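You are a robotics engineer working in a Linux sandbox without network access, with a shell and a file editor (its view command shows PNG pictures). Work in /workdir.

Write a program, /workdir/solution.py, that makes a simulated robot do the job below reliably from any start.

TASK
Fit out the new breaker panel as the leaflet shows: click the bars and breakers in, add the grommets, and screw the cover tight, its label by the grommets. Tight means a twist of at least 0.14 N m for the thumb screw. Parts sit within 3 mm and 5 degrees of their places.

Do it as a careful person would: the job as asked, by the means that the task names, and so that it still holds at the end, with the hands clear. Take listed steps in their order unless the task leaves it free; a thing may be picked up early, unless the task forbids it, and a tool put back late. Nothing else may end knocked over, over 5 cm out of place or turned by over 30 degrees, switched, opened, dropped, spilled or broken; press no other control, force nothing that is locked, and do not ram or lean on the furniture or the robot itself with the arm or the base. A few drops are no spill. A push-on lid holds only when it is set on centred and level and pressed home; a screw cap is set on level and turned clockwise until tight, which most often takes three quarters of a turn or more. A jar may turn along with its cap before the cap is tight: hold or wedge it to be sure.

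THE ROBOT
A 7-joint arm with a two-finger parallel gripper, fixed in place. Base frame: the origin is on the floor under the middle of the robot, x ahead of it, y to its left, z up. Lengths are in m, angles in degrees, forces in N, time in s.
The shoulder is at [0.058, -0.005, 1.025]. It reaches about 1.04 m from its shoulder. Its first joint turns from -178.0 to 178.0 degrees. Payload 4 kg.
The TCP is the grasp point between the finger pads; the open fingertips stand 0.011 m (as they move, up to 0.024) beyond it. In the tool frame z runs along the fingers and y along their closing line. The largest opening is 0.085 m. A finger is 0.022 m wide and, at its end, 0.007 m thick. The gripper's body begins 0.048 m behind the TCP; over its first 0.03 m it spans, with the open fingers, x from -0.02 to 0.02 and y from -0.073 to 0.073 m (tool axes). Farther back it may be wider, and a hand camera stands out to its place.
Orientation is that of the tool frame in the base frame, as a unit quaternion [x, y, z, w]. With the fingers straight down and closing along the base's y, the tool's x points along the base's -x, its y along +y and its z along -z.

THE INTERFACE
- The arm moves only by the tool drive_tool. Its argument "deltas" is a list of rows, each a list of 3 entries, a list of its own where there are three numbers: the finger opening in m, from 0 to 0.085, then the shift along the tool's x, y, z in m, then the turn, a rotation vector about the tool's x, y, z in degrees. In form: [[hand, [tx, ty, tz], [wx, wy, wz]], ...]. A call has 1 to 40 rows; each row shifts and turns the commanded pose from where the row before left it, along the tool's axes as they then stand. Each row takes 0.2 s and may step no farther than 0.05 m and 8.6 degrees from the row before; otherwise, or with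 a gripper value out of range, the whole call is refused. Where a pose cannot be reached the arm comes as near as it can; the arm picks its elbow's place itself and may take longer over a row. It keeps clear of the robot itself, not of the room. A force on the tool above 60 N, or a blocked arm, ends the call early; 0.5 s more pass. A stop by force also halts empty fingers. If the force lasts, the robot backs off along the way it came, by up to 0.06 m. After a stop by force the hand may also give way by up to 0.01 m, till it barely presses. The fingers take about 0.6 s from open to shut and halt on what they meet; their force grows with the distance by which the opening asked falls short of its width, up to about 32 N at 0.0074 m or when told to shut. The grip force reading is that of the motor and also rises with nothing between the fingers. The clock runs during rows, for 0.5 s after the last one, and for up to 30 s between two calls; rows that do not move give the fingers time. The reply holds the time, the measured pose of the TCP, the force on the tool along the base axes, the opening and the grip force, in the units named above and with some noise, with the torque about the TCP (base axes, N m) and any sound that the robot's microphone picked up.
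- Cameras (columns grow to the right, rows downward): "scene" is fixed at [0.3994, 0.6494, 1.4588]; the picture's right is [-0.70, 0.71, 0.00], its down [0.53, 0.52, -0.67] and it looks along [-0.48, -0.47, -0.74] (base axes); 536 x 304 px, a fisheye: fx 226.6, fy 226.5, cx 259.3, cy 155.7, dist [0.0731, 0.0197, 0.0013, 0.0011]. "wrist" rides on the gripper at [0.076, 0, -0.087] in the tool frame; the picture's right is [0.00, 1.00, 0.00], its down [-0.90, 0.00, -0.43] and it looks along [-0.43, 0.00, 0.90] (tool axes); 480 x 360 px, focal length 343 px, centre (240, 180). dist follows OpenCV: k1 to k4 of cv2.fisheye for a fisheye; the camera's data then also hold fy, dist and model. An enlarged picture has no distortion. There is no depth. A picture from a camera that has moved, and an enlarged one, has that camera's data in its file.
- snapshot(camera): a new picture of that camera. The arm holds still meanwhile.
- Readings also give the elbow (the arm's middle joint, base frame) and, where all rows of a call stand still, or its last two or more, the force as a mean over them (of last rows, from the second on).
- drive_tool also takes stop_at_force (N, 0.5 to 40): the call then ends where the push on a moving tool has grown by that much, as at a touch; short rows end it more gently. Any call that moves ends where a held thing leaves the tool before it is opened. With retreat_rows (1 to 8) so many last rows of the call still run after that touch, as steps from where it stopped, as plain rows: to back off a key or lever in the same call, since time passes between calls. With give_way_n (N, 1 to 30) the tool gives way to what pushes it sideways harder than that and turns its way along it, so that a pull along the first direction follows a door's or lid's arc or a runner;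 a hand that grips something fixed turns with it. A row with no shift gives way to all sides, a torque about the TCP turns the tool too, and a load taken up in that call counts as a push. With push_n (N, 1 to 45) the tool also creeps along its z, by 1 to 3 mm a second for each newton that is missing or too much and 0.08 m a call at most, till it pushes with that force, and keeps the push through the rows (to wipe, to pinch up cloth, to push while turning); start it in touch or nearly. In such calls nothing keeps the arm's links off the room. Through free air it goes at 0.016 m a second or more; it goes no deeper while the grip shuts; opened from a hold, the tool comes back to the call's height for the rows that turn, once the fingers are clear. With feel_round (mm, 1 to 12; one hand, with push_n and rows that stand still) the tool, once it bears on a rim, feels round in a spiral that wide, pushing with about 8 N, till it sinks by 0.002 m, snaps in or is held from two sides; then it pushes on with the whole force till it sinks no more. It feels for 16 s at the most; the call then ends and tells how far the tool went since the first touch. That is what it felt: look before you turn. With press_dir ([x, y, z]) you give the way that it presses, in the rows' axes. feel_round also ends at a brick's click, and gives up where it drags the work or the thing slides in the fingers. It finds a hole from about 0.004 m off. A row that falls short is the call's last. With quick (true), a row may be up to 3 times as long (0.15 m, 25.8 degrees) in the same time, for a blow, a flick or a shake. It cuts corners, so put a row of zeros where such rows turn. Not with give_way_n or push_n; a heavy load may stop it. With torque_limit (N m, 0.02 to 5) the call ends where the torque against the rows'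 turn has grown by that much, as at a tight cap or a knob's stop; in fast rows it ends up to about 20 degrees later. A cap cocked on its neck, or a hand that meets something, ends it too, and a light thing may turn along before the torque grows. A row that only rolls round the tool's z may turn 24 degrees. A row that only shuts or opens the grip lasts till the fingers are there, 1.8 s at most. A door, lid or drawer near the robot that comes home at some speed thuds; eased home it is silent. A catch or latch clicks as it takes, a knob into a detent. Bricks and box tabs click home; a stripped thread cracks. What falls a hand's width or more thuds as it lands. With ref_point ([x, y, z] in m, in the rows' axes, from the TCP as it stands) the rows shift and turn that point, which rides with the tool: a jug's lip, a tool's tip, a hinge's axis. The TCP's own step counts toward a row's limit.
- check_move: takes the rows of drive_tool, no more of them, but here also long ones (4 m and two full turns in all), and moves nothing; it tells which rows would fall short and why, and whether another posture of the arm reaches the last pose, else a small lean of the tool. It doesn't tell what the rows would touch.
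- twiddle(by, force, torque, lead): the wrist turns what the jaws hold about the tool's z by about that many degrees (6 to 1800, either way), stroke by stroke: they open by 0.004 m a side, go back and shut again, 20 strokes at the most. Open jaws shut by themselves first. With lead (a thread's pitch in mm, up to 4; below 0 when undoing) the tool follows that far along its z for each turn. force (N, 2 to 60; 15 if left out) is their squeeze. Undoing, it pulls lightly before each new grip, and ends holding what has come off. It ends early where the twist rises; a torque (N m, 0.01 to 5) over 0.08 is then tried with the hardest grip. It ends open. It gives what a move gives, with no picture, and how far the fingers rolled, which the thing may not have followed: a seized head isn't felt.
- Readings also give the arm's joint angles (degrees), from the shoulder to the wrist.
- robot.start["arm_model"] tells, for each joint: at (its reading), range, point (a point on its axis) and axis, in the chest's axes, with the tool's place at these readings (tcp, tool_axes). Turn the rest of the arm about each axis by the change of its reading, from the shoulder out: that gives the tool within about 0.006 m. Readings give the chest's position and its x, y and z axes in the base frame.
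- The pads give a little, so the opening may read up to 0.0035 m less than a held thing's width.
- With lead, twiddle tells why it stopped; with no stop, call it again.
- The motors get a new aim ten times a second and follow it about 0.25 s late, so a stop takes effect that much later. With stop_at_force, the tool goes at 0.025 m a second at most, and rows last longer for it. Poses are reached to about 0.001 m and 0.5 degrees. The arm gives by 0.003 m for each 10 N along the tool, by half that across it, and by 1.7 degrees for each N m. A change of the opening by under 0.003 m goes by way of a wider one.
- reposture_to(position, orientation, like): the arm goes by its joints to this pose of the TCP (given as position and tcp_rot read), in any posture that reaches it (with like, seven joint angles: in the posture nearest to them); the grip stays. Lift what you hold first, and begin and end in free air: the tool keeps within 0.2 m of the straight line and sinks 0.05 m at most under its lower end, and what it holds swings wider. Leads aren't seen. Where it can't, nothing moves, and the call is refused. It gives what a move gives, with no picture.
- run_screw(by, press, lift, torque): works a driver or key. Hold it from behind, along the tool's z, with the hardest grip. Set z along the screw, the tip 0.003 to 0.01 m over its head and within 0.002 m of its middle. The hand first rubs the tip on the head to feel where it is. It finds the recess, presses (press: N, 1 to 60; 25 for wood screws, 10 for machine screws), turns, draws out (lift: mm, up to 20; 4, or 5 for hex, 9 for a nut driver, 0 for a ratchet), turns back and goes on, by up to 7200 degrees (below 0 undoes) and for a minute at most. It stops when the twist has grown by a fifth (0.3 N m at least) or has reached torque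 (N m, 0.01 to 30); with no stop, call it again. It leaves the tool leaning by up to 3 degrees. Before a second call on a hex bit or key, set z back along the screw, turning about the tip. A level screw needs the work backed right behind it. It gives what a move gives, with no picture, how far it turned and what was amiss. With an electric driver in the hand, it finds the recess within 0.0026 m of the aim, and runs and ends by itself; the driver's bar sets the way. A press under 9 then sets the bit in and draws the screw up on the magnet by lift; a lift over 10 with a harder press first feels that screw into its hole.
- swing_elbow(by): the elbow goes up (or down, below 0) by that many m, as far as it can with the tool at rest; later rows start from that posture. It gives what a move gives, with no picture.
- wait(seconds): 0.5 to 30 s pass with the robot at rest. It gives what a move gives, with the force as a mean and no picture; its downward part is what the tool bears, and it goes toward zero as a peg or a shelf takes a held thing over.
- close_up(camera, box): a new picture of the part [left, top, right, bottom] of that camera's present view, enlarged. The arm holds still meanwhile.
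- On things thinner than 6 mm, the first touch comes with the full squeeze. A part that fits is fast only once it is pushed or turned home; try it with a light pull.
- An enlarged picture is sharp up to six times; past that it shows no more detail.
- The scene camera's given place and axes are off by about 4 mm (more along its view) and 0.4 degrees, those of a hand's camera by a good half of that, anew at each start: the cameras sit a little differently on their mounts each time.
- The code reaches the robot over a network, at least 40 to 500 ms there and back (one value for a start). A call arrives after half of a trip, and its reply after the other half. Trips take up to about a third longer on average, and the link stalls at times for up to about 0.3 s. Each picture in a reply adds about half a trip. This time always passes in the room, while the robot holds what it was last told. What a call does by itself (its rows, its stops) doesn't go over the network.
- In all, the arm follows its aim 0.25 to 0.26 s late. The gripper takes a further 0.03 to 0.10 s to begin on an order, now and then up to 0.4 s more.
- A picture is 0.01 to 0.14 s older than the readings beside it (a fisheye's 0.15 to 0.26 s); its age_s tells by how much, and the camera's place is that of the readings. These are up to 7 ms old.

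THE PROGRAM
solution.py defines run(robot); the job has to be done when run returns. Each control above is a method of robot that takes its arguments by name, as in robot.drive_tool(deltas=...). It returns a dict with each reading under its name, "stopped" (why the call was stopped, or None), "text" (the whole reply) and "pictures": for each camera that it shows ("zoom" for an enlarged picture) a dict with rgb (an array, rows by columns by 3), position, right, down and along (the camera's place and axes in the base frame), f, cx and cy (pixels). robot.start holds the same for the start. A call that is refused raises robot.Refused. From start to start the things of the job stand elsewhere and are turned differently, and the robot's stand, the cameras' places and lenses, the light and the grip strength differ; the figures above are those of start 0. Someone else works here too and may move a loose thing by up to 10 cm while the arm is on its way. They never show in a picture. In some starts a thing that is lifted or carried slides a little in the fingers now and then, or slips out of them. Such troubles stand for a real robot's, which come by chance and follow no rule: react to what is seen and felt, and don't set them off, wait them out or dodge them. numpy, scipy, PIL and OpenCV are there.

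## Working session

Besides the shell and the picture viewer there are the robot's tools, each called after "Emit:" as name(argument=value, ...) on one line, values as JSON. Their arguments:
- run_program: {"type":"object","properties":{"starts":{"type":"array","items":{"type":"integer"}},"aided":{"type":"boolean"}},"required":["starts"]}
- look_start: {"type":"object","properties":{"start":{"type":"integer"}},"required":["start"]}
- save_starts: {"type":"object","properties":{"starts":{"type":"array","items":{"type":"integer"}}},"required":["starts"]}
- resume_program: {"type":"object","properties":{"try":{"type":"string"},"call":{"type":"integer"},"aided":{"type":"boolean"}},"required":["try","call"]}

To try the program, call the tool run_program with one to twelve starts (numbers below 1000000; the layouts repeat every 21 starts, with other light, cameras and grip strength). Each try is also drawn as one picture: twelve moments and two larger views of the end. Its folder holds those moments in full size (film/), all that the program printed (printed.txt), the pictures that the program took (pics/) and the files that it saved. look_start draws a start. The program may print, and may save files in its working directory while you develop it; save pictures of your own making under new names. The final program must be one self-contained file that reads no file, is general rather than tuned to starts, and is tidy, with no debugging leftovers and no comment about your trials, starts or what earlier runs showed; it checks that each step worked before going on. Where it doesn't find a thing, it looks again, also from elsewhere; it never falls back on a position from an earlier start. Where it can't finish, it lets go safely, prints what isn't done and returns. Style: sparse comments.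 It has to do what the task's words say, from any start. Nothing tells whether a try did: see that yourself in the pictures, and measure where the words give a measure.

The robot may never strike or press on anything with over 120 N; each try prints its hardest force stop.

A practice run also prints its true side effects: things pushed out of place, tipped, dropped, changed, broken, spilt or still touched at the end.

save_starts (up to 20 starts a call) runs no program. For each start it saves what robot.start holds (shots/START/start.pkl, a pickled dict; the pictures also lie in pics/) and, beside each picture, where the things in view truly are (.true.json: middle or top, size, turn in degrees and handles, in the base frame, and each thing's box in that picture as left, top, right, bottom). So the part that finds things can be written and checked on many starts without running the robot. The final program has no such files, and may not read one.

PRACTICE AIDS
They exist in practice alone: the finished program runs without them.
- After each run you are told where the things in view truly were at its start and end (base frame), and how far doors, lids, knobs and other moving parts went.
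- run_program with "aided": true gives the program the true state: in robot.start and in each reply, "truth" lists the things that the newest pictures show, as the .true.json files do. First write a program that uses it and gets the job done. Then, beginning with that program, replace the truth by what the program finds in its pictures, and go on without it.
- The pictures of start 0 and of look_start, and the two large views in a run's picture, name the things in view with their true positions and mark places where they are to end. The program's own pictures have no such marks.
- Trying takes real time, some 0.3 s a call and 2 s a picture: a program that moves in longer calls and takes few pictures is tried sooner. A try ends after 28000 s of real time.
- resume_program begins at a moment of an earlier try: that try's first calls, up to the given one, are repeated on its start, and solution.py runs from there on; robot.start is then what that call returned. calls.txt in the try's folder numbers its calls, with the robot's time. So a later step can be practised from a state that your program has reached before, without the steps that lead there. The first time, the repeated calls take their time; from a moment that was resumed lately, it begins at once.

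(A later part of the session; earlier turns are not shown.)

Emit:
run_program(starts=[105,106,109,116,117,119,114,122,107,108,112,124], aided=true)

```text
start 105: the program ran to its end; ended at 3715 s after 1689 calls; force stops 0; side effects: none; picture: runs/019_start105/film.png
truly, at the start (base frame, m): cable grommet middle [0.657, -0.046, 0.752], turned 147.0 degrees; cable grommet middle [0.729, -0.139, 0.752], turned 179.0 degrees; cable grommet middle [0.806, -0.178, 0.752], turned -140.0 degrees; panel cover middle [0.981, -0.231, 0.77], turned -118.0 degrees; neutral bar middle [0.528, -0.009, 0.748], turned 95.0 degrees; ground bar middle [0.563, 0.06, 0.748], turned -45.0 degrees; main breaker middle [0.421, 0.118, 0.775], turned -71.0 degrees; double breaker middle [0.326, 0.278, 0.775], turned -108.0 degrees; breaker middle [0.628, 0.376, 0.775], turned -51.0 degrees; breaker middle [0.549, 0.161, 0.775], turned 39.0 degrees; breaker middle [0.448, 0.326, 0.775], turned -156.0 degrees; breaker middle [0.414, 0.228, 0.775], turned 152.0 degrees; breaker middle [0.575, 0.485, 0.775], turned -97.0 degrees; breaker middle [0.593, 0.405, 0.775], turned 134.0 degrees; breaker middle [0.693, 0.263, 0.775], turned -173.0 degrees; breaker middle [0.566, 0.253, 0.775], turned 17.0 degrees
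truly, at the end (base frame, m): cable grommet middle [0.657, -0.046, 0.752], turned 147.0 degrees; cable grommet middle [0.729, -0.139, 0.752], turned 179.0 degrees; cable grommet middle [0.806, -0.178, 0.752], turned -140.0 degrees; panel cover middle [0.981, -0.231, 0.77], turned -118.0 degrees; neutral bar middle [0.817, 0.11, 0.78], turned 135.0 degrees; ground bar middle [0.725, 0.018, 0.78], turned 135.0 degrees; main breaker middle [0.704, 0.131, 0.79], turned -45.0 degrees; double breaker middle [0.73, 0.104, 0.79], turned -45.0 degrees; breaker middle [0.791, 0.043, 0.789], turned -45.0 degrees; breaker middle [0.764, 0.07, 0.789], turned -45.0 degrees; breaker middle [0.777, 0.057, 0.79], turned -45.0 degrees; breaker middle [0.75, 0.083, 0.79], turned -45.0 degrees; breaker middle [0.818, 0.012, 0.801], turned -49.0 degrees; breaker middle [0.593, 0.405, 0.775], turned 134.0 degrees; breaker middle [0.829, 0.0, 0.77], turned 45.0 degrees; breaker middle [0.61, 0.262, 0.749], turned -17.0 degrees
Stopped: the blue breaker could not be fitted.
Not done: blue breaker not fitted, yellow breaker not fitted, blue breaker not fitted, grommet not fitted, grommet not fitted, grommet not fitted, cover not fitted, thumb screw not fitted, thumb screw not fitted, thumb screw not fitted, thumb screw not fitted.

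start 106: the program ran to its end; ended at 451 s after 174 calls; force stops 0; side effects: none; picture: runs/019_start106/film.png
truly, at the start (base frame, m): cable grommet middle [0.404, -0.424, 0.752], turned 68.0 degrees; cable grommet middle [0.428, -0.525, 0.752], turned -112.0 degrees; panel cover middle [0.508, -0.831, 0.764], turned -123.0 degrees; neutral bar middle [0.329, -0.377, 0.748], turned -87.0 degrees; ground bar middle [0.389, -0.299, 0.748], turned -102.0 degrees; main breaker middle [0.353, -0.183, 0.775], turned -92.0 degrees; double breaker middle [0.338, -0.006, 0.775], turned 171.0 degrees; breaker middle [0.71, -0.24, 0.775], turned 119.0 degrees; breaker middle [0.475, -0.225, 0.775], turned -88.0 degrees; breaker middle [0.521, 0.044, 0.775], turned -164.0 degrees; breaker middle [0.529, -0.053, 0.775], turned -129.0 degrees; breaker middle [0.703, -0.104, 0.775], turned -45.0 degrees; breaker middle [0.555, -0.12, 0.775], turned -99.0 degrees; breaker middle [0.603, -0.179, 0.775], turned -73.0 degrees; breaker middle [0.473, -0.179, 0.775], turned -83.0 degrees; thumb screw middle [0.335, -0.476, 0.757], turned -90.0 degrees
truly, at the end (base frame, m): panel cover middle [0.508, -0.831, 0.764], turned -123.0 degrees; neutral bar middle [0.605, -0.45, 0.78], turned -90.0 degrees; ground bar middle [0.475, -0.45, 0.78], turned -90.0 degrees; main breaker middle [0.54, -0.355, 0.789], turned -90.0 degrees; double breaker middle [0.541, -0.172, 0.771], turned -171.0 degrees; breaker middle [0.71, -0.24, 0.775], turned 119.0 degrees; breaker middle [0.473, -0.224, 0.775], turned -88.0 degrees; breaker middle [0.521, 0.05, 0.775], turned -161.0 degrees; breaker middle [0.541, -0.024, 0.749], turned -90.0 degrees; breaker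 middle [0.703, -0.104, 0.775], turned -45.0 degrees; breaker middle [0.564, -0.087, 0.758], turned -104.0 degrees; breaker middle [0.606, -0.178, 0.775], turned -76.0 degrees; breaker middle [0.471, -0.178, 0.775], turned -82.0 degrees
Stopped: truth did not help.
Not done: double breaker not fitted, red breaker not fitted, blue breaker not fitted, yellow breaker not fitted, red breaker not fitted, red breaker not fitted, blue breaker not fitted, yellow breaker not fitted, blue breaker not fitted, grommet not fitted, grommet not fitted, grommet not fitted, cover not fitted, thumb screw not fitted, thumb screw not fitted, thumb screw not fitted, thumb screw not fitted.

start 109: the program ran to its end; ended at 1688 s after 838 calls; force stops 0; side effects: none; picture: runs/019_start109/film.png
truly, at the start (base frame, m): cable grommet middle [0.586, 0.05, 0.752], turned -62.0 degrees; cable grommet middle [0.678, -0.07, 0.752], turned 3.0 degrees; panel cover middle [0.913, -0.133, 0.77], turned 89.0 degrees; neutral bar middle [0.422, 0.069, 0.748], turned -38.0 degrees; ground bar middle [0.508, 0.115, 0.748], turned -61.0 degrees; main breaker middle [0.365, 0.235, 0.775], turned 111.0 degrees; double breaker middle [0.238, 0.361, 0.775], turned -148.0 degrees; breaker middle [0.511, 0.358, 0.775], turned 131.0 degrees; breaker middle [0.52, 0.299, 0.775], turned 128.0 degrees; breaker middle [0.312, 0.423, 0.775], turned -5.0 degrees; breaker middle [0.381, 0.391, 0.775], turned -32.0 degrees; breaker middle [0.461, 0.552, 0.775], turned 128.0 degrees; breaker middle [0.647, 0.561, 0.775], turned -98.0 degrees; breaker middle [0.621, 0.365, 0.775], turned -48.0 degrees; breaker middle [0.469, 0.405, 0.775], turned -44.0 degrees; thumb screw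 middle [0.538, 0.007, 0.757], turned -45.0 degrees
truly, at the end (base frame, m): cable grommet middle [0.542, 0.161, 0.794], turned -45.0 degrees; cable grommet middle [0.598, 0.104, 0.794], turned -45.0 degrees; cable grommet middle [0.656, 0.048, 0.794], turned -45.0 degrees; panel cover middle [0.664, 0.171, 0.818], turned -45.0 degrees; main breaker middle [0.597, 0.237, 0.789], turned -45.0 degrees; double breaker middle [0.624, 0.21, 0.789], turned -45.0 degrees; breaker middle [0.644, 0.19, 0.789], turned -45.0 degrees; breaker middle [0.658, 0.177, 0.789], turned -45.0 degrees; breaker middle [0.725, 0.11, 0.789], turned -45.0 degrees; breaker middle [0.685, 0.15, 0.789], turned -45.0 degrees; breaker middle [0.698, 0.136, 0.789], turned -45.0 degrees; breaker middle [0.739, 0.096, 0.789], turned -45.0 degrees; breaker middle [0.671, 0.163, 0.789], turned -45.0 degrees; breaker middle [0.712, 0.123, 0.789], turned -45.0 degrees; thumb screw middle [0.503, 0.216, 0.815], turned -18.0 degrees; thumb screw middle [0.711, 0.008, 0.815], turned -40.0 degrees
Not done: thumb screw not known to be tight, thumb screw not known to be tight, thumb screw not known to be tight, thumb screw not known to be tight.

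start 116: the program ran to its end; ended at 522 s after 180 calls; force stops 0; side effects: none; picture: runs/019_start116/film.png
truly, at the start (base frame, m): cable grommet middle [0.676, 0.037, 0.752], turned -45.0 degrees; cable grommet middle [0.765, -0.082, 0.752], turned -166.0 degrees; panel cover middle [0.993, -0.169, 0.77], turned 68.0 degrees; neutral bar middle [0.533, 0.047, 0.748], turned 116.0 degrees; ground bar middle [0.569, 0.105, 0.748], turned -35.0 degrees; main breaker middle [0.4, 0.231, 0.775], turned 112.0 degrees; double breaker middle [0.307, 0.35, 0.775], turned 35.0 degrees; breaker middle [0.604, 0.394, 0.775], turned -63.0 degrees; breaker middle [0.558, 0.26, 0.775], turned -22.0 degrees; breaker middle [0.427, 0.355, 0.775], turned 142.0 degrees; breaker middle [0.48, 0.334, 0.775], turned -62.0 degrees; breaker middle [0.472, 0.432, 0.775], turned 81.0 degrees; breaker middle [0.564, 0.461, 0.775], turned -153.0 degrees; breaker middle [0.677, 0.322, 0.775], turned 67.0 degrees; breaker middle [0.505, 0.286, 0.775], turned -51.0 degrees; thumb screw middle [0.688, -0.043, 0.754], turned -110.0 degrees
truly, at the end (base frame, m): cable grommet middle [0.676, 0.037, 0.752], turned -45.0 degrees; cable grommet middle [0.881, -0.02, 0.752], turned -32.0 degrees; cable grommet middle [0.765, -0.082, 0.752], turned -166.0 degrees; panel cover middle [0.993, -0.169, 0.77], turned 68.0 degrees; neutral bar middle [0.817, 0.181, 0.78], turned 135.0 degrees; ground bar middle [0.725, 0.089, 0.78], turned -45.0 degrees; main breaker middle [0.584, 0.314, 0.775], turned 32.0 degrees; double breaker middle [0.307, 0.35, 0.775], turned 35.0 degrees; breaker middle [0.604, 0.394, 0.775], turned -63.0 degrees; breaker middle [0.529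, 0.261, 0.749], turned -33.0 degrees; breaker middle [0.391, 0.378, 0.749], turned 136.0 degrees; breaker middle [0.465, 0.375, 0.749], turned -65.0 degrees; breaker middle [0.472, 0.432, 0.775], turned 81.0 degrees; breaker middle [0.564, 0.461, 0.775], turned -153.0 degrees; breaker middle [0.677, 0.322, 0.775], turned 67.0 degrees; breaker middle [0.485, 0.312, 0.755], turned -56.0 degrees
Stopped: truth did not help.
Not done: main breaker not fitted, double breaker not fitted, red breaker not fitted, blue breaker not fitted, yellow breaker not fitted, red breaker not fitted, red breaker not fitted, blue breaker not fitted, yellow breaker not fitted, blue breaker not fitted, grommet not fitted, grommet not fitted, grommet not fitted, cover not fitted, thumb screw not fitted, thumb screw not fitted, thumb screw not fitted, thumb screw not fitted.

start 117: the program ran to its end; ended at 1189 s after 563 calls; force stops 0; side effects: none; picture: runs/019_start117/film.png
truly, at the start (base frame, m): cable grommet middle [0.591, 0.024, 0.752], turned -135.0 degrees; cable grommet middle [0.661, 0.015, 0.752], turned -63.0 degrees; cable grommet middle [0.608, -0.006, 0.752], turned 33.0 degrees; panel cover middle [0.896, -0.129, 0.764], turned -80.0 degrees; neutral bar middle [0.418, 0.12, 0.748], turned -74.0 degrees; ground bar middle [0.535, 0.132, 0.748], turned -35.0 degrees; main breaker middle [0.344, 0.234, 0.775], turned -174.0 degrees; double breaker middle [0.244, 0.386, 0.775], turned -118.0 degrees; breaker middle [0.584, 0.446, 0.775], turned -40.0 degrees; breaker middle [0.458, 0.259, 0.775], turned -30.0 degrees; breaker middle [0.354, 0.462, 0.775], turned 87.0 degrees; breaker middle [0.401, 0.424, 0.775], turned -45.0 degrees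; breaker middle [0.496, 0.619, 0.775], turned -137.0 degrees; breaker middle [0.486, 0.498, 0.775], turned -119.0 degrees; breaker middle [0.498, 0.392, 0.775], turned 167.0 degrees; breaker middle [0.417, 0.339, 0.775], turned -16.0 degrees
truly, at the end (base frame, m): cable grommet middle [0.591, 0.024, 0.752], turned -135.0 degrees; cable grommet middle [0.661, 0.015, 0.752], turned -63.0 degrees; cable grommet middle [0.608, -0.006, 0.752], turned 33.0 degrees; panel cover middle [0.896, -0.129, 0.764], turned -80.0 degrees; neutral bar middle [0.711, 0.216, 0.78], turned -45.0 degrees; ground bar middle [0.619, 0.124, 0.78], turned -45.0 degrees; main breaker middle [0.597, 0.237, 0.789], turned -45.0 degrees; double breaker middle [0.624, 0.21, 0.789], turned -45.0 degrees; breaker middle [0.644, 0.19, 0.789], turned -45.0 degrees; breaker middle [0.643, 0.406, 0.749], turned 121.0 degrees; breaker middle [0.725, 0.11, 0.789], turned -45.0 degrees; breaker middle [0.685, 0.15, 0.789], turned -45.0 degrees; breaker middle [0.698, 0.136, 0.789], turned -45.0 degrees; breaker middle [0.712, 0.123, 0.789], turned -45.0 degrees; breaker middle [0.671, 0.163, 0.789], turned -45.0 degrees; breaker middle [0.658, 0.177, 0.789], turned -45.0 degrees
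Stopped: truth did not help.
Not done: blue breaker not fitted, grommet not fitted, grommet not fitted, grommet not fitted, cover not fitted, thumb screw not fitted, thumb screw not fitted, thumb screw not fitted, thumb screw not fitted.

start 119: the program ran to its end; ended at 243 s after 76 calls; force stops 0; side effects: none; picture: runs/019_start119/film.png
truly, at the start (base frame, m): cable grommet middle [0.67, 0.013, 0.752], turned -36.0 degrees; cable grommet middle [0.695, -0.037, 0.752], turned -31.0 degrees; cable grommet middle [0.801, -0.181, 0.752], turned -47.0 degrees; panel cover middle [1.017, -0.172, 0.765], turned -51.0 degrees; neutral bar middle [0.581, -0.092, 0.748], turned 134.0 degrees; ground bar middle [0.582, -0.008, 0.748], turned -28.0 degrees; main breaker middle [0.503, 0.119, 0.775], turned 137.0 degrees; double breaker middle [0.398, 0.159, 0.775], turned 7.0 degrees; breaker middle [0.623, 0.25, 0.775], turned -137.0 degrees; breaker middle [0.582, 0.162, 0.775], turned -113.0 degrees; breaker middle [0.341, 0.256, 0.775], turned -38.0 degrees; breaker middle [0.471, 0.262, 0.775], turned -51.0 degrees; breaker middle [0.507, 0.414, 0.775], turned -67.0 degrees; breaker middle [0.629, 0.392, 0.775], turned -74.0 degrees; breaker middle [0.691, 0.293, 0.775], turned 78.0 degrees; breaker middle [0.519, 0.23, 0.775], turned -31.0 degrees
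truly, at the end (base frame, m): cable grommet middle [0.67, 0.013, 0.752], turned -36.0 degrees; cable grommet middle [0.695, -0.037, 0.752], turned -31.0 degrees; cable grommet middle [0.801, -0.181, 0.752], turned -47.0 degrees; panel cover middle [1.017, -0.172, 0.765], turned -51.0 degrees; neutral bar middle [0.728, 0.037, 0.752], turned 135.0 degrees; ground bar middle [0.582, -0.008, 0.748], turned -28.0 degrees; main breaker middle [0.503, 0.119, 0.775], turned 137.0 degrees; double breaker middle [0.398, 0.159, 0.775], turned 7.0 degrees; breaker middle [0.623, 0.25, 0.775], turned -137.0 degrees; breaker middle [0.582, 0.162, 0.775], turned -113.0 degrees; breaker middle [0.341, 0.256, 0.775], turned -38.0 degrees; breaker middle [0.471, 0.262, 0.775], turned -51.0 degrees; breaker middle [0.507, 0.414, 0.775], turned -67.0 degrees; breaker middle [0.629, 0.392, 0.775], turned -74.0 degrees; breaker middle [0.691, 0.293, 0.775], turned 78.0 degrees; breaker middle [0.519, 0.23, 0.775], turned -31.0 degrees
Stopped: there is no grip for the neutral bar.
Not done: neutral bar not fitted, ground bar not fitted, main breaker not fitted, double breaker not fitted, red breaker not fitted, blue breaker not fitted, yellow breaker not fitted, red breaker not fitted, red breaker not fitted, blue breaker not fitted, yellow breaker not fitted, blue breaker not fitted, grommet not fitted, grommet not fitted, grommet not fitted, cover not fitted, thumb screw not fitted, thumb screw not fitted, thumb screw not fitted, thumb screw not fitted.

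start 114: the program ran to its end; ended at 1075 s after 327 calls; force stops 0; side effects: none; picture: runs/019_start114/film.png
truly, at the start (base frame, m): cable grommet middle [0.675, 0.101, 0.752], turned -160.0 degrees; cable grommet middle [0.705, 0.062, 0.752], turned -98.0 degrees; cable grommet middle [0.741, 0.018, 0.752], turned -76.0 degrees; panel cover middle [0.916, 0.013, 0.77], turned -136.0 degrees; neutral bar middle [0.499, 0.173, 0.748], turned -47.0 degrees; ground bar middle [0.594, 0.215, 0.748], turned -36.0 degrees; main breaker middle [0.414, 0.315, 0.775], turned -48.0 degrees; double breaker middle [0.351, 0.383, 0.775], turned -82.0 degrees; breaker middle [0.574, 0.531, 0.775], turned 76.0 degrees; breaker middle [0.507, 0.278, 0.775], turned -43.0 degrees; breaker middle [0.282, 0.465, 0.775], turned -145.0 degrees; breaker middle [0.432, 0.466, 0.775], turned -60.0 degrees; breaker middle [0.402, 0.622, 0.775], turned -168.0 degrees; breaker middle [0.517, 0.5, 0.775], turned 33.0 degrees; breaker middle [0.6, 0.44, 0.775], turned 132.0 degrees; breaker middle [0.531, 0.363, 0.775], turned -36.0 degrees
truly, at the end (base frame, m): cable grommet middle [0.675, 0.101, 0.752], turned -160.0 degrees; cable grommet middle [0.705, 0.062, 0.752], turned -98.0 degrees; cable grommet middle [0.741, 0.018, 0.752], turned -76.0 degrees; panel cover middle [0.916, 0.013, 0.77], turned -136.0 degrees; neutral bar middle [0.53, 0.16, 0.746], turned -19.0 degrees; ground bar middle [0.596, 0.224, 0.748], turned -38.0 degrees; main breaker middle [0.414, 0.315, 0.775], turned -48.0 degrees; double breaker middle [0.351, 0.383, 0.775], turned -82.0 degrees; breaker middle [0.574, 0.531, 0.775], turned 76.0 degrees; breaker middle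 [0.507, 0.278, 0.775], turned -43.0 degrees; breaker middle [0.282, 0.465, 0.775], turned -145.0 degrees; breaker middle [0.432, 0.466, 0.775], turned -60.0 degrees; breaker middle [0.402, 0.622, 0.775], turned -168.0 degrees; breaker middle [0.517, 0.5, 0.775], turned 33.0 degrees; breaker middle [0.6, 0.44, 0.775], turned 132.0 degrees; breaker middle [0.531, 0.363, 0.775], turned -36.0 degrees
Stopped: the neutral bar could not be fitted.
Not done: neutral bar not fitted, ground bar not fitted, main breaker not fitted, double breaker not fitted, red breaker not fitted, blue breaker not fitted, yellow breaker not fitted, red breaker not fitted, red breaker not fitted, blue breaker not fitted, yellow breaker not fitted, blue breaker not fitted, grommet not fitted, grommet not fitted, grommet not fitted, cover not fitted, thumb screw not fitted, thumb screw not fitted, thumb screw not fitted, thumb screw not fitted.

start 122: the program ran to its end; ended at 2158 s after 1021 calls; force stops 0; side effects: none; picture: runs/019_start122/film.png
truly, at the start (base frame, m): cable grommet middle [0.604, 0.101, 0.752], turned -43.0 degrees; cable grommet middle [0.672, 0.057, 0.752], turned -37.0 degrees; cable grommet middle [0.805, 0.039, 0.752], turned -155.0 degrees; panel cover middle [0.88, -0.06, 0.77], turned 45.0 degrees; neutral bar middle [0.418, 0.175, 0.748], turned 171.0 degrees; ground bar middle [0.529, 0.18, 0.748], turned 125.0 degrees; main breaker middle [0.351, 0.274, 0.775], turned -13.0 degrees; double breaker middle [0.288, 0.367, 0.775], turned -158.0 degrees; breaker middle [0.606, 0.439, 0.775], turned 134.0 degrees; breaker middle [0.505, 0.336, 0.775], turned -44.0 degrees; breaker middle [0.361, 0.458, 0.775], turned -93.0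 degrees; breaker middle [0.402, 0.389, 0.775], turned -53.0 degrees; breaker middle [0.426, 0.593, 0.775], turned -14.0 degrees; breaker middle [0.623, 0.525, 0.775], turned -58.0 degrees; breaker middle [0.619, 0.383, 0.775], turned -50.0 degrees; breaker middle [0.496, 0.415, 0.775], turned 144.0 degrees
truly, at the end (base frame, m): cable grommet middle [0.578, 0.197, 0.794], turned -45.0 degrees; cable grommet middle [0.634, 0.139, 0.794], turned -45.0 degrees; cable grommet middle [0.691, 0.083, 0.794], turned 135.0 degrees; panel cover middle [0.7, 0.206, 0.818], turned -45.0 degrees; main breaker middle [0.633, 0.272, 0.789], turned -45.0 degrees; double breaker middle [0.66, 0.246, 0.789], turned -45.0 degrees; breaker middle [0.68, 0.225, 0.789], turned -46.0 degrees; breaker middle [0.693, 0.212, 0.789], turned -45.0 degrees; breaker middle [0.76, 0.145, 0.789], turned -45.0 degrees; breaker middle [0.72, 0.185, 0.789], turned -45.0 degrees; breaker middle [0.734, 0.172, 0.789], turned -45.0 degrees; breaker middle [0.774, 0.131, 0.789], turned -45.0 degrees; breaker middle [0.707, 0.199, 0.789], turned -45.0 degrees; breaker middle [0.747, 0.158, 0.789], turned -45.0 degrees; thumb screw middle [0.538, 0.251, 0.815], turned -49.0 degrees; thumb screw middle [0.746, 0.043, 0.815], turned 13.0 degrees
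Not done: thumb screw not known to be tight, thumb screw not known to be tight, thumb screw not known to be tight, thumb screw not known to be tight.

start 107: the program ran to its end; ended at 246 s after 98 calls; force stops 0; side effects: none; picture: runs/019_start107/film.png
truly, at the start (base frame, m): cable grommet middle [0.393, -0.396, 0.752], turned 22.0 degrees; cable grommet middle [0.412, -0.477, 0.752], turned -86.0 degrees; cable grommet middle [0.52, -0.553, 0.752], turned -23.0 degrees; panel cover middle [0.469, -0.753, 0.762], turned 96.0 degrees; neutral bar middle [0.31, -0.25, 0.748], turned -86.0 degrees; ground bar middle [0.391, -0.261, 0.748], turned 112.0 degrees; main breaker middle [0.366, -0.102, 0.775], turned -112.0 degrees; double breaker middle [0.372, -0.015, 0.775], turned 124.0 degrees; breaker middle [0.701, -0.105, 0.775], turned -65.0 degrees; breaker middle [0.485, -0.107, 0.775], turned -96.0 degrees; breaker middle [0.431, 0.098, 0.775], turned 44.0 degrees; breaker middle [0.477, -0.013, 0.775], turned -88.0 degrees; breaker middle [0.614, -0.02, 0.775], turned -92.0 degrees; breaker middle [0.706, -0.006, 0.775], turned -18.0 degrees; breaker middle [0.589, -0.128, 0.775], turned 43.0 degrees; breaker middle [0.481, -0.054, 0.775], turned -89.0 degrees
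truly, at the end (base frame, m): cable grommet middle [0.393, -0.396, 0.752], turned 22.0 degrees; cable grommet middle [0.412, -0.477, 0.752], turned -86.0 degrees; cable grommet middle [0.52, -0.553, 0.752], turned -23.0 degrees; panel cover middle [0.469, -0.753, 0.762], turned 96.0 degrees; neutral bar middle [0.605, -0.35, 0.78], turned -90.0 degrees; ground bar middle [0.475, -0.35, 0.78], turned 90.0 degrees; main breaker middle [0.575, -0.274, 0.792], turned 178.0 degrees; double breaker middle [0.372, -0.015, 0.775], turned 124.0 degrees; breaker middle [0.701, -0.105, 0.775], turned -65.0 degrees; breaker middle [0.485, -0.107, 0.775], turned -96.0 degrees; breaker middle [0.431, 0.098, 0.775], turned 44.0 degrees; breaker middle [0.477, -0.013, 0.775], turned -88.0 degrees; breaker middle [0.614, -0.02, 0.775], turned -92.0 degrees; breaker middle [0.706, -0.006, 0.775], turned -18.0 degrees; breaker middle [0.589, -0.128, 0.775], turned 43.0 degrees; breaker middle [0.481, -0.054, 0.775], turned -89.0 degrees
Stopped: truth did not help.
Not done: main breaker not fitted, double breaker not fitted, red breaker not fitted, blue breaker not fitted, yellow breaker not fitted, red breaker not fitted, red breaker not fitted, blue breaker not fitted, yellow breaker not fitted, blue breaker not fitted, grommet not fitted, grommet not fitted, grommet not fitted, cover not fitted, thumb screw not fitted, thumb screw not fitted, thumb screw not fitted, thumb screw not fitted.

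start 108: the program ran to its end; ended at 612 s after 165 calls; force stops 0; side effects: none; picture: runs/019_start108/film.png
truly, at the start (base frame, m): cable grommet middle [0.343, -0.446, 0.752], turned -159.0 degrees; cable grommet middle [0.406, -0.466, 0.752], turned -179.0 degrees; cable grommet middle [0.393, -0.604, 0.752], turned -99.0 degrees; panel cover middle [0.432, -0.836, 0.763], turned 79.0 degrees; neutral bar middle [0.329, -0.331, 0.748], turned 49.0 degrees; ground bar middle [0.427, -0.296, 0.748], turned -98.0 degrees; main breaker middle [0.343, -0.192, 0.775], turned -52.0 degrees; double breaker middle [0.337, -0.065, 0.775], turned 149.0 degrees; breaker middle [0.713, -0.238, 0.775], turned -114.0 degrees; breaker middle [0.513, -0.233, 0.775], turned 149.0 degrees; breaker middle [0.449, -0.014, 0.775], turned -151.0 degrees; breaker middle [0.503, -0.116, 0.775], turned -85.0 degrees; breaker middle [0.563, 0.047, 0.775], turned -60.0 degrees; breaker middle [0.648, -0.057, 0.775], turned 131.0 degrees; breaker middle [0.62, -0.169, 0.775], turned -62.0 degrees; breaker middle [0.441, -0.164, 0.775], turned -92.0 degrees
truly, at the end (base frame, m): cable grommet middle [0.343, -0.446, 0.752], turned -159.0 degrees; cable grommet middle [0.406, -0.466, 0.752], turned -179.0 degrees; cable grommet middle [0.393, -0.604, 0.752], turned -99.0 degrees; panel cover middle [0.432, -0.836, 0.763], turned 79.0 degrees; neutral bar middle [0.329, -0.331, 0.748], turned 49.0 degrees; ground bar middle [0.427, -0.296, 0.748], turned -98.0 degrees; main breaker middle [0.343, -0.192, 0.775], turned -52.0 degrees; double breaker middle [0.337, -0.065, 0.775], turned 149.0 degrees; breaker middle [0.713, -0.238, 0.775], turned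 -114.0 degrees; breaker middle [0.513, -0.233, 0.775], turned 149.0 degrees; breaker middle [0.449, -0.014, 0.775], turned -151.0 degrees; breaker middle [0.503, -0.116, 0.775], turned -85.0 degrees; breaker middle [0.563, 0.047, 0.775], turned -60.0 degrees; breaker middle [0.648, -0.057, 0.775], turned 131.0 degrees; breaker middle [0.62, -0.169, 0.775], turned -62.0 degrees; breaker middle [0.441, -0.164, 0.775], turned -92.0 degrees
Stopped: a cover is nowhere to be found.
Not done: neutral bar not fitted, ground bar not fitted, main breaker not fitted, double breaker not fitted, red breaker not fitted, blue breaker not fitted, yellow breaker not fitted, red breaker not fitted, red breaker not fitted, blue breaker not fitted, yellow breaker not fitted, blue breaker not fitted, grommet not fitted, grommet not fitted, grommet not fitted, cover not fitted, thumb screw not fitted, thumb screw not fitted, thumb screw not fitted, thumb screw not fitted.

start 112: the program ran to its end; ended at 470 s after 180 calls; force stops 0; side effects: none; picture: runs/019_start112/film.png
truly, at the start (base frame, m): cable grommet middle [0.381, -0.463, 0.752], turned -130.0 degrees; cable grommet middle [0.402, -0.524, 0.752], turned 72.0 degrees; cable grommet middle [0.404, -0.611, 0.752], turned 33.0 degrees; panel cover middle [0.503, -0.847, 0.752], turned -83.0 degrees; neutral bar middle [0.352, -0.345, 0.748], turned -89.0 degrees; ground bar middle [0.407, -0.359, 0.748], turned -100.0 degrees; main breaker middle [0.332, -0.179, 0.775], turned 167.0 degrees; double breaker middle [0.386, -0.082, 0.775], turned -89.0 degrees; breaker middle [0.704, -0.194, 0.775], turned -92.0 degrees; breaker middle [0.457, -0.231, 0.775], turned -55.0 degrees; breaker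 middle [0.473, -0.007, 0.775], turned -118.0 degrees; breaker middle [0.57, -0.124, 0.775], turned -10.0 degrees; breaker middle [0.692, -0.004, 0.775], turned 133.0 degrees; breaker middle [0.648, -0.107, 0.775], turned -122.0 degrees; breaker middle [0.647, -0.276, 0.775], turned -148.0 degrees; breaker middle [0.437, -0.134, 0.775], turned -92.0 degrees
truly, at the end (base frame, m): cable grommet middle [0.378, -0.47, 0.747], turned -58.0 degrees; cable grommet middle [0.402, -0.524, 0.752], turned 72.0 degrees; cable grommet middle [0.404, -0.611, 0.752], turned 33.0 degrees; panel cover middle [0.503, -0.847, 0.752], turned -83.0 degrees; neutral bar middle [0.605, -0.45, 0.78], turned -90.0 degrees; ground bar middle [0.475, -0.45, 0.78], turned 90.0 degrees; main breaker middle [0.549, -0.362, 0.796], turned -143.0 degrees; double breaker middle [0.386, -0.082, 0.775], turned -89.0 degrees; breaker middle [0.704, -0.194, 0.775], turned -92.0 degrees; breaker middle [0.457, -0.231, 0.775], turned -55.0 degrees; breaker middle [0.473, -0.007, 0.775], turned -118.0 degrees; breaker middle [0.57, -0.124, 0.775], turned -10.0 degrees; breaker middle [0.692, -0.004, 0.775], turned 133.0 degrees; breaker middle [0.648, -0.107, 0.775], turned -122.0 degrees; breaker middle [0.647, -0.276, 0.775], turned -148.0 degrees; breaker middle [0.437, -0.134, 0.775], turned -92.0 degrees
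Stopped: truth did not help.
Not done: main breaker not fitted, double breaker not fitted, red breaker not fitted, blue breaker not fitted, yellow breaker not fitted, red breaker not fitted, red breaker not fitted, blue breaker not fitted, yellow breaker not fitted, blue breaker not fitted, grommet not fitted, grommet not fitted, grommet not fitted, cover not fitted, thumb screw not fitted, thumb screw not fitted, thumb screw not fitted, thumb screw not fitted.

start 124: the program ran to its end; ended at 1941 s after 950 calls; force stops 0; side effects: none; picture: runs/019_start124/film.png
truly, at the start (base frame, m): cable grommet middle [0.666, -0.017, 0.752], turned 49.0 degrees; cable grommet middle [0.7, -0.079, 0.752], turned 28.0 degrees; cable grommet middle [0.85, -0.081, 0.752], turned 148.0 degrees; panel cover middle [0.946, -0.227, 0.77], turned -143.0 degrees; neutral bar middle [0.558, -0.069, 0.748], turned -44.0 degrees; ground bar middle [0.537, 0.064, 0.748], turned -47.0 degrees; main breaker middle [0.386, 0.207, 0.775], turned -46.0 degrees; double breaker middle [0.342, 0.294, 0.775], turned 177.0 degrees; breaker middle [0.578, 0.336, 0.775], turned -42.0 degrees; breaker middle [0.521, 0.172, 0.775], turned 53.0 degrees; breaker middle [0.486, 0.464, 0.775], turned -34.0 degrees; breaker middle [0.486, 0.327, 0.775], turned -57.0 degrees; breaker middle [0.468, 0.378, 0.775], turned -50.0 degrees; breaker middle [0.685, 0.318, 0.775], turned -100.0 degrees; breaker middle [0.436, 0.185, 0.775], turned -46.0 degrees; thumb screw middle [0.609, -0.064, 0.757], turned -45.0 degrees
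truly, at the end (base frame, m): cable grommet middle [0.613, 0.09, 0.794], turned 135.0 degrees; cable grommet middle [0.669, 0.033, 0.794], turned -45.0 degrees; cable grommet middle [0.726, -0.024, 0.794], turned 135.0 degrees; panel cover middle [0.735, 0.099, 0.818], turned -45.0 degrees; main breaker middle [0.668, 0.166, 0.789], turned -45.0 degrees; double breaker middle [0.695, 0.14, 0.789], turned -45.0 degrees; breaker middle [0.715, 0.119, 0.789], turned -45.0 degrees; breaker middle [0.729, 0.106, 0.789], turned -45.0 degrees; breaker middle [0.796, 0.039, 0.789], turned -45.0 degrees; breaker middle [0.756, 0.079, 0.789], turned -45.0 degrees; breaker middle [0.769, 0.066, 0.789], turned -45.0 degrees; breaker middle [0.809, 0.025, 0.789], turned -45.0 degrees; breaker middle [0.742, 0.093, 0.789], turned -45.0 degrees; breaker middle [0.782, 0.052, 0.789], turned -45.0 degrees; thumb screw middle [0.573, 0.145, 0.815], turned -29.0 degrees; thumb screw middle [0.689, 0.261, 0.815], turned -6.0 degrees
Not done: thumb screw not known to be tight, thumb screw not known to be tight, thumb screw not known to be tight, thumb screw not known to be tight.
```

```bash
cd /workdir/runs; for r in 019*; do echo "== $r"; grep -h "VERDICT\|HELPED\|snatch\| slide \|MISHAP\|Trace" $r/log.txt | grep -v "slipped out" | sed 's/ breaker//; s/MISHAP the/M/; s/VERDICT/V/' | cut -c1-90 | head -22; done
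```

```text
== 019_start105
49 126/79 V neutral bar OK 0.674 [-54.0 -21.7 26.4] 89 calls 10
91 222/90 M ground bar is not where it was
100 245/109 V ground bar OK 0.828 [-136.7 -209.1 7.4] 0 calls 9
119 290/129 V ground bar OK 1.46 [-114.8 -158.9 5.4] 90 calls 9
150 366/141 M ground bar is not where it was
159 386/157 V ground bar OK 1.2 [-525.7 223.7 69.4] 90 calls 9
217 503/186 V main OK 0.969 [-259.8 42.7 18.4] 90 calls 9
226 530/202 V yellow OK 0.625 [-199.7 95.7 34.4] 0 calls 9
239 573/231 V thumb screw BAD 999 None None calls 13
239 573/238 M main was not reached
246 608/244 M main was not reached
255 628/261 V main OK 2.02 [-259.8 42.7 18.4] 90 calls 9
255 628/266 M main was not reached
328 784/300 V double OK 0.461 [-240.7 -14.6 34.4] 0 calls 9
337 810/315 V blue OK 1.6 [-310.7 -35.1 8.4] 90 calls 9
376 892/336 V red OK 1.1 [-240.7 -4.7 8.4] 90 calls 9
394 935/355 V red OK 1.84 [-232.9 -8.3 8.4] 90 calls 9
434 1018/372 V blue OK 1.51 [62.0 3.8 29.4] 90 calls 9
452 1060/391 V blue OK 0.677 [59.9 5.9 29.4] 90 calls 9
537 1229/420 V yellow OK 1.37 [64.1 -12.5 29.4] 91 calls 9
676 1459/423 M yellow does not go in
693 1494/435 V yellow OK 0.695 [-466.9 8.0 34.4] 0 calls 9
== 019_start106
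45 118/76 V neutral bar BAD 12.7 [0.1 65.5 40.6] 0 calls 9
53 136/112 HELPED True
53 136/120 slide neutral bar 8 0.012 0.004 [14.4 14.6 14.7 14.8 inf] inf from [6.5 63.8 40
53 136/121 snatch neutral bar [-498.9 123.7 12.1] 0.012 0.004 [0.249 -0.024 -0.968] [-0.03
79 215/141 V neutral bar OK 1.21 [-500.8 125.4 7.6] 0 calls 9
164 389/196 V double BAD 999 [-278.0 2.0 30.6] 155 calls 13
172 417/231 HELPED False
== 019_start107
88 189/100 V main BAD 999 [-75.9 35.6 51.7] 155 calls 13
96 214/130 HELPED False
== 019_start108
== 019_start109
70 169/83 V ground bar OK 2.78 [3.9 -64.6 42.5] 2 calls 9
102 236/106 V main OK 1.16 [-205.5 71.0 50.5] 47 calls 9
102 236/107 M main was not reached
155 346/136 V double OK 1.14 [-37.2 -1.0 54.5] 9 calls 9
208 492/206 V red OK 1.59 [82.3 15.4 29.5] 89 calls 25
261 598/223 MISHAP a neighbour is not where it was
270 617/238 V yellow OK 1.12 [-165.3 117.0 34.5] 0 calls 9
322 722/264 V yellow OK 0.833 [-33.7 78.9 69.5] 62 calls 9
376 835/288 V red OK 0.874 [-115.0 59.8 70.5] 93 calls 9
464 1002/314 V blue OK 0.884 [-202.0 73.1 34.5] 0 calls 9
500 1072/328 V yellow OK 1.8 [66.7 59.2 63.5] 113 calls 9
580 1214/352 V blue OK 0.457 [-102.3 69.7 50.5] 73 calls 9
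580 1214/357 M blue was not reached
715 1462/396 slide cover 228 0.07 0.004 [0.9 1.0 1.0 1.1 1.1] 0.175 from [360.0 -67.3 18.0
733 1510/411 V cover OK 1.09 [337.6 -44.5 21.5] 6 calls 9
== 019_start112
49 122/78 V neutral bar OK 3.64 [-34.7 -13.9 27.9] 0 calls 9
66 154/102 slide ground bar 78 0.012 0.004 [1.0 1.0 1.0 1.3 1.3] 0.0911 from [-93.1 -132.7
84 210/121 V ground bar OK 1.37 [-111.9 -151.8 7.9] 0 calls 9
102 252/141 V ground bar OK 0.793 [-80.9 -200.9 5.9] 90 calls 9
111 280/157 V grommet OK 1.49 [19.1 -161.9 6.9] 90 calls 9
170 411/201 V main BAD 999 [-88.7 9.2 55.9] 3 calls 13
178 435/235 HELPED False
== 019_start114
45 115/76 V neutral bar OK 1.16 [-84.6 -118.9 21.3] 90 calls 9
45 115/120 slide neutral bar 48 0.014 0.004 [1.1 1.2 1.2 1.2 1.3] 0.000578 from [-87.0 -11
64 182/139 V neutral bar OK 1.12 [-40.0 -131.0 5.3] 90 calls 9
64 182/152 slide neutral bar 11 0.014 0.013 [2.3 15.8 inf inf inf] 0.276 from [10.6 -124.7
83 241/172 V neutral bar OK 1.51 [-57.0 -128.1 5.3] 90 calls 9
83 241/184 slide neutral bar 9 0 0 [17.2 inf inf inf inf] inf from [-49.6 -153.1 5.5] [-1.
83 241/201 slide neutral bar 10 0 0 [17.4 inf inf inf inf] 10.6 from [-3.5 -144.9 4.9] [-1
102 307/222 V neutral bar OK 1.08 [-50.7 -140.1 5.3] 90 calls 9
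111 336/242 V ground bar OK 0.872 [-88.1 -109.7 7.3] 0 calls 9
111 336/266 slide neutral bar 59 0.014 0.004 [1.3 1.3 1.3 1.3 1.3] 0.592 from [-69.5 -150.
130 402/288 V neutral bar OK 0.734 [-71.9 -159.9 5.3] 90 calls 9
130 402/321 slide neutral bar 79 0.014 0.004 [0.857 0.857 0.857 0.857 0.857] 0.276 from [-
149 467/340 V neutral bar OK 0.68 [-42.9 -159.2 5.3] 90 calls 9
149 467/370 slide neutral bar 60 0.014 0.004 [0.756 0.756 0.848 0.996 0.996] 0.276 from [-
167 532/389 V neutral bar OK 0.443 [-64.2 -180.4 5.3] 90 calls 9
167 532/418 slide neutral bar 77 0.014 0.004 [0.734 0.734 0.734 0.840 0.840] 0.276 from [-
187 598/437 V neutral bar OK 0.685 [-95.3 -180.4 5.3] 90 calls 9
187 598/471 slide neutral bar 88 0.014 0.004 [0.745 0.745 0.745 0.745 0.745] 0.276 from [-
205 663/490 V neutral bar OK 0.838 [-117.2 -159.8 5.3] 90 calls 9
205 663/516 slide neutral bar 65 0.014 0.004 [0.718 0.789 0.958 0.958 0.962] 0.276 from [-
223 727/535 V neutral bar OK 0.395 [-115.8 -189.5 5.3] 90 calls 9
223 727/562 slide neutral bar 73 0.014 0.008 [1.7 1.7 1.8 1.9 1.9] 1.07 from [-114.5 -189.
== 019_start116
161 434/169 V main OK 1.23 [-259.2 -4.8 34.5] 0 calls 9
170 464/186 V red BAD 64.7 [-327.7 -76.2 14.5] 77 calls 9
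178 486/222 HELPED False
== 019_start117
52 131/78 V neutral bar OK 1.5 [-67.0 -1.0 28.7] 179 calls 9
52 131/83 M neutral bar was not reached
88 207/113 slide ground bar 29 0.012 0.004 [2.2 2.2 2.6 2.8 3.3] 0.0911 from [-113.5 -126.
107 271/132 V ground bar OK 1.78 [-107.0 -156.0 7.7] 0 calls 9
126 316/152 V ground bar OK 1.48 [-33.4 -153.0 5.7] 90 calls 9
213 494/189 V double OK 0.629 [-23.1 -2.4 55.7] 0 calls 9
247 558/212 V red OK 2.14 [-231.2 99.1 8.7] 90 calls 9
300 665/238 V blue OK 1.51 [-196.6 112.6 8.7] 90 calls 9
338 739/258 V yellow OK 1.72 [-37.4 72.6 65.7] 61 calls 9
427 907/292 V blue OK 1.8 [-23.2 52.8 67.7] 103 calls 9
496 1034/316 V yellow OK 1.81 [63.1 21.8 110.7] 30 calls 9
530 1095/327 slide blue 49 0.076 0.004 [2.4 2.5 2.7 2.7 2.7] 0.283 from [-178.5 105.1 2.3]
553 1145/353 V blue BAD 999 [-182.5 152.2 8.7] 90 calls 13
561 1167/370 HELPED False
== 019_start119
46 123/76 V neutral bar BAD 4.34 [-9.0 -46.8 27.7] 21 calls 9
54 141/116 HELPED True
54 141/129 slide neutral bar 1 0 0 [inf] inf from [41.3 -22.2 21.3] [0.0 -38.0 0.0] [0.121
54 141/144 slide neutral bar 1 0 0 [13.7] 11.3 from [-13.4 -18.8 20.0] [0.0 -38.0 0.0] [0.
74 209/165 V neutral bar OK 2.38 [-10.4 -49.6 11.7] 0 calls 9
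== 019_start122
133 331/159 M ground bar is not where it was
142 352/178 V ground bar OK 1.28 [-103.2 -139.0 7.5] 0 calls 9
197 476/221 V main OK 3.49 [-129.2 0.4 51.5] 26 calls 13
199 493/222 M main is not where it was
208 513/241 V main OK 1.82 [-129.2 0.4 51.5] 26 calls 9
248 591/264 V double OK 1.51 [-147.5 23.0 83.5] 86 calls 9
384 820/302 V red OK 0.799 [-110.0 57.6 42.5] 90 calls 9
454 960/328 V blue OK 0.49 [127.6 37.5 46.5] 47 calls 9
523 1092/350 V yellow OK 1.07 [129.0 13.4 46.5] 46 calls 9
598 1233/384 V blue OK 0.589 [87.3 62.3 80.5] 74 calls 13
725 1454/418 slide grommet 45 0.03 0.004 [1.6 1.6 2.1 2.2 2.9] 0.529 from [192.2 -42.9 11.
745 1500/432 V grommet OK 0.619 [193.1 -103.3 11.5] 0 calls 9
829 1651/454 M thumb screw is not where it was
878 1802/556 V thumb screw BAD 999 [-249.5 -94.2 9.5] 91 calls 49
886 1825/578 HELPED True
888 1854/583 M thumb screw is not where it was
913 1928/633 V thumb screw BAD 12.6 [-249.5 -94.2 9.5] 91 calls 25
921 1944/659 HELPED True
923 1979/665 M thumb screw is not where it was
932 1998/678 V thumb screw BAD 13.2 [-249.5 -94.2 9.5] 91 calls 9
940 2015/696 HELPED True
== 019_start124
66 160/84 V ground bar OK 0.624 [-9.3 -63.8 42.4] 90 calls 9
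153 341/122 V double OK 1.41 [-48.1 33.1 66.4] 23 calls 9
189 416/145 V red OK 1.21 [19.7 28.8 43.4] 92 calls 9
254 552/179 V blue OK 1.48 [-289.3 -41.0 8.4] 90 calls 9
263 578/196 V red OK 1.37 [-372.7 -15.5 17.4] 70 calls 9
272 606/214 V red OK 0.925 [-421.5 16.3 8.4] 90 calls 9
392 872/309 V red OK 1.54 [13.4 50.7 66.4] 117 calls 29
407 913/319 M red was not reached
407 913/324 M red was not reached
502 1089/353 V red OK 1.32 [-54.5 52.2 89.4] 56 calls 9
553 1185/371 V blue OK 1.96 [119.4 -10.1 29.4] 91 calls 9
602 1287/382 M yellow is not where it was
611 1304/395 V yellow OK 1.02 [-438.4 84.2 34.4] 0 calls 9
633 1355/419 V yellow BAD 999 [-129.5 29.6 40.4] 158 calls 13
641 1376/447 HELPED True
721 1546/475 V blue OK 0.992 [-201.6 86.2 8.4] 90 calls 9
820 1706/492 slide cover 83 0.072 0.004 [2.4 2.4 2.9 2.9 3.2] 0.893 from [311.1 -153.3 13.
840 1748/507 V cover OK 0.902 [419.9 -117.0 25.4] 5 calls 9
```

```bash
cd /workdir; ls; ls dev src my | head -150; wc -l src/*
```

```text
dev
my
pics
runs
shots
solution.py
src
start0
dev:
ba.py
build.sh
c1.py
c2.py
c3.py
e1.py
e2.py
e3.py
e4.py
e5.py
e6.py
fw.py
hook.py
lg.sh
lib0.py
lib1.py
mont.py
sub.py
t1.py
t10.py
t11.py
t12.py
t13.py
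t14.py
t15.py
t16.py
t17.py
t18.py
t19.py
t2.py
t20.py
t21.py
t22.py
t23.py
t24.py
t25.py
t26.py
t27.py
t28.py
t29.py
t3.py
t30.py
t31.py
t32.py
t33.py
t34.py
t35.py
t36.py
t37.py
t38.py
t39.py
t4.py
t40.py
t41.py
t42.py
t43.py
t44.py
t45.py
t46.py
t47.py
t48.py
t49.py
t5.py
t50.py
t51.py
t52.py
t53.py
t6.py
t7.py
t8.py
t9.py
undef.py
vis.py
x1.py
x2.py
x3.py
x4.py
x5.py
x6.py
x7.py

my:
H2.npy
cal2.npz
f_rough.py
lay_0.pkl
lay_1.pkl
lay_10.pkl
lay_11.pkl
lay_12.pkl
lay_13.pkl
lay_14.pkl
lay_15.pkl
lay_16.pkl
lay_17.pkl
lay_18.pkl
lay_19.pkl
lay_2.pkl
lay_20.pkl
lay_3.pkl
lay_4.pkl
lay_5.pkl
lay_6.pkl
lay_7.pkl
lay_8.pkl
lay_9.pkl
m.png
scenes0.png
scenes1.png
src_016
src_017
src_018
src_018b
src_019
wrists.png

src:
a_geometry.py
b_shapes.py
c_vision.py
d_arm.py
e_scene.py
f_grips.py
g_job.py
   210 src/a_geometry.py
   188 src/b_shapes.py
   353 src/c_vision.py
   165 src/d_arm.py
   383 src/e_scene.py
   351 src/f_grips.py
   445 src/g_job.py
  2095 total
```

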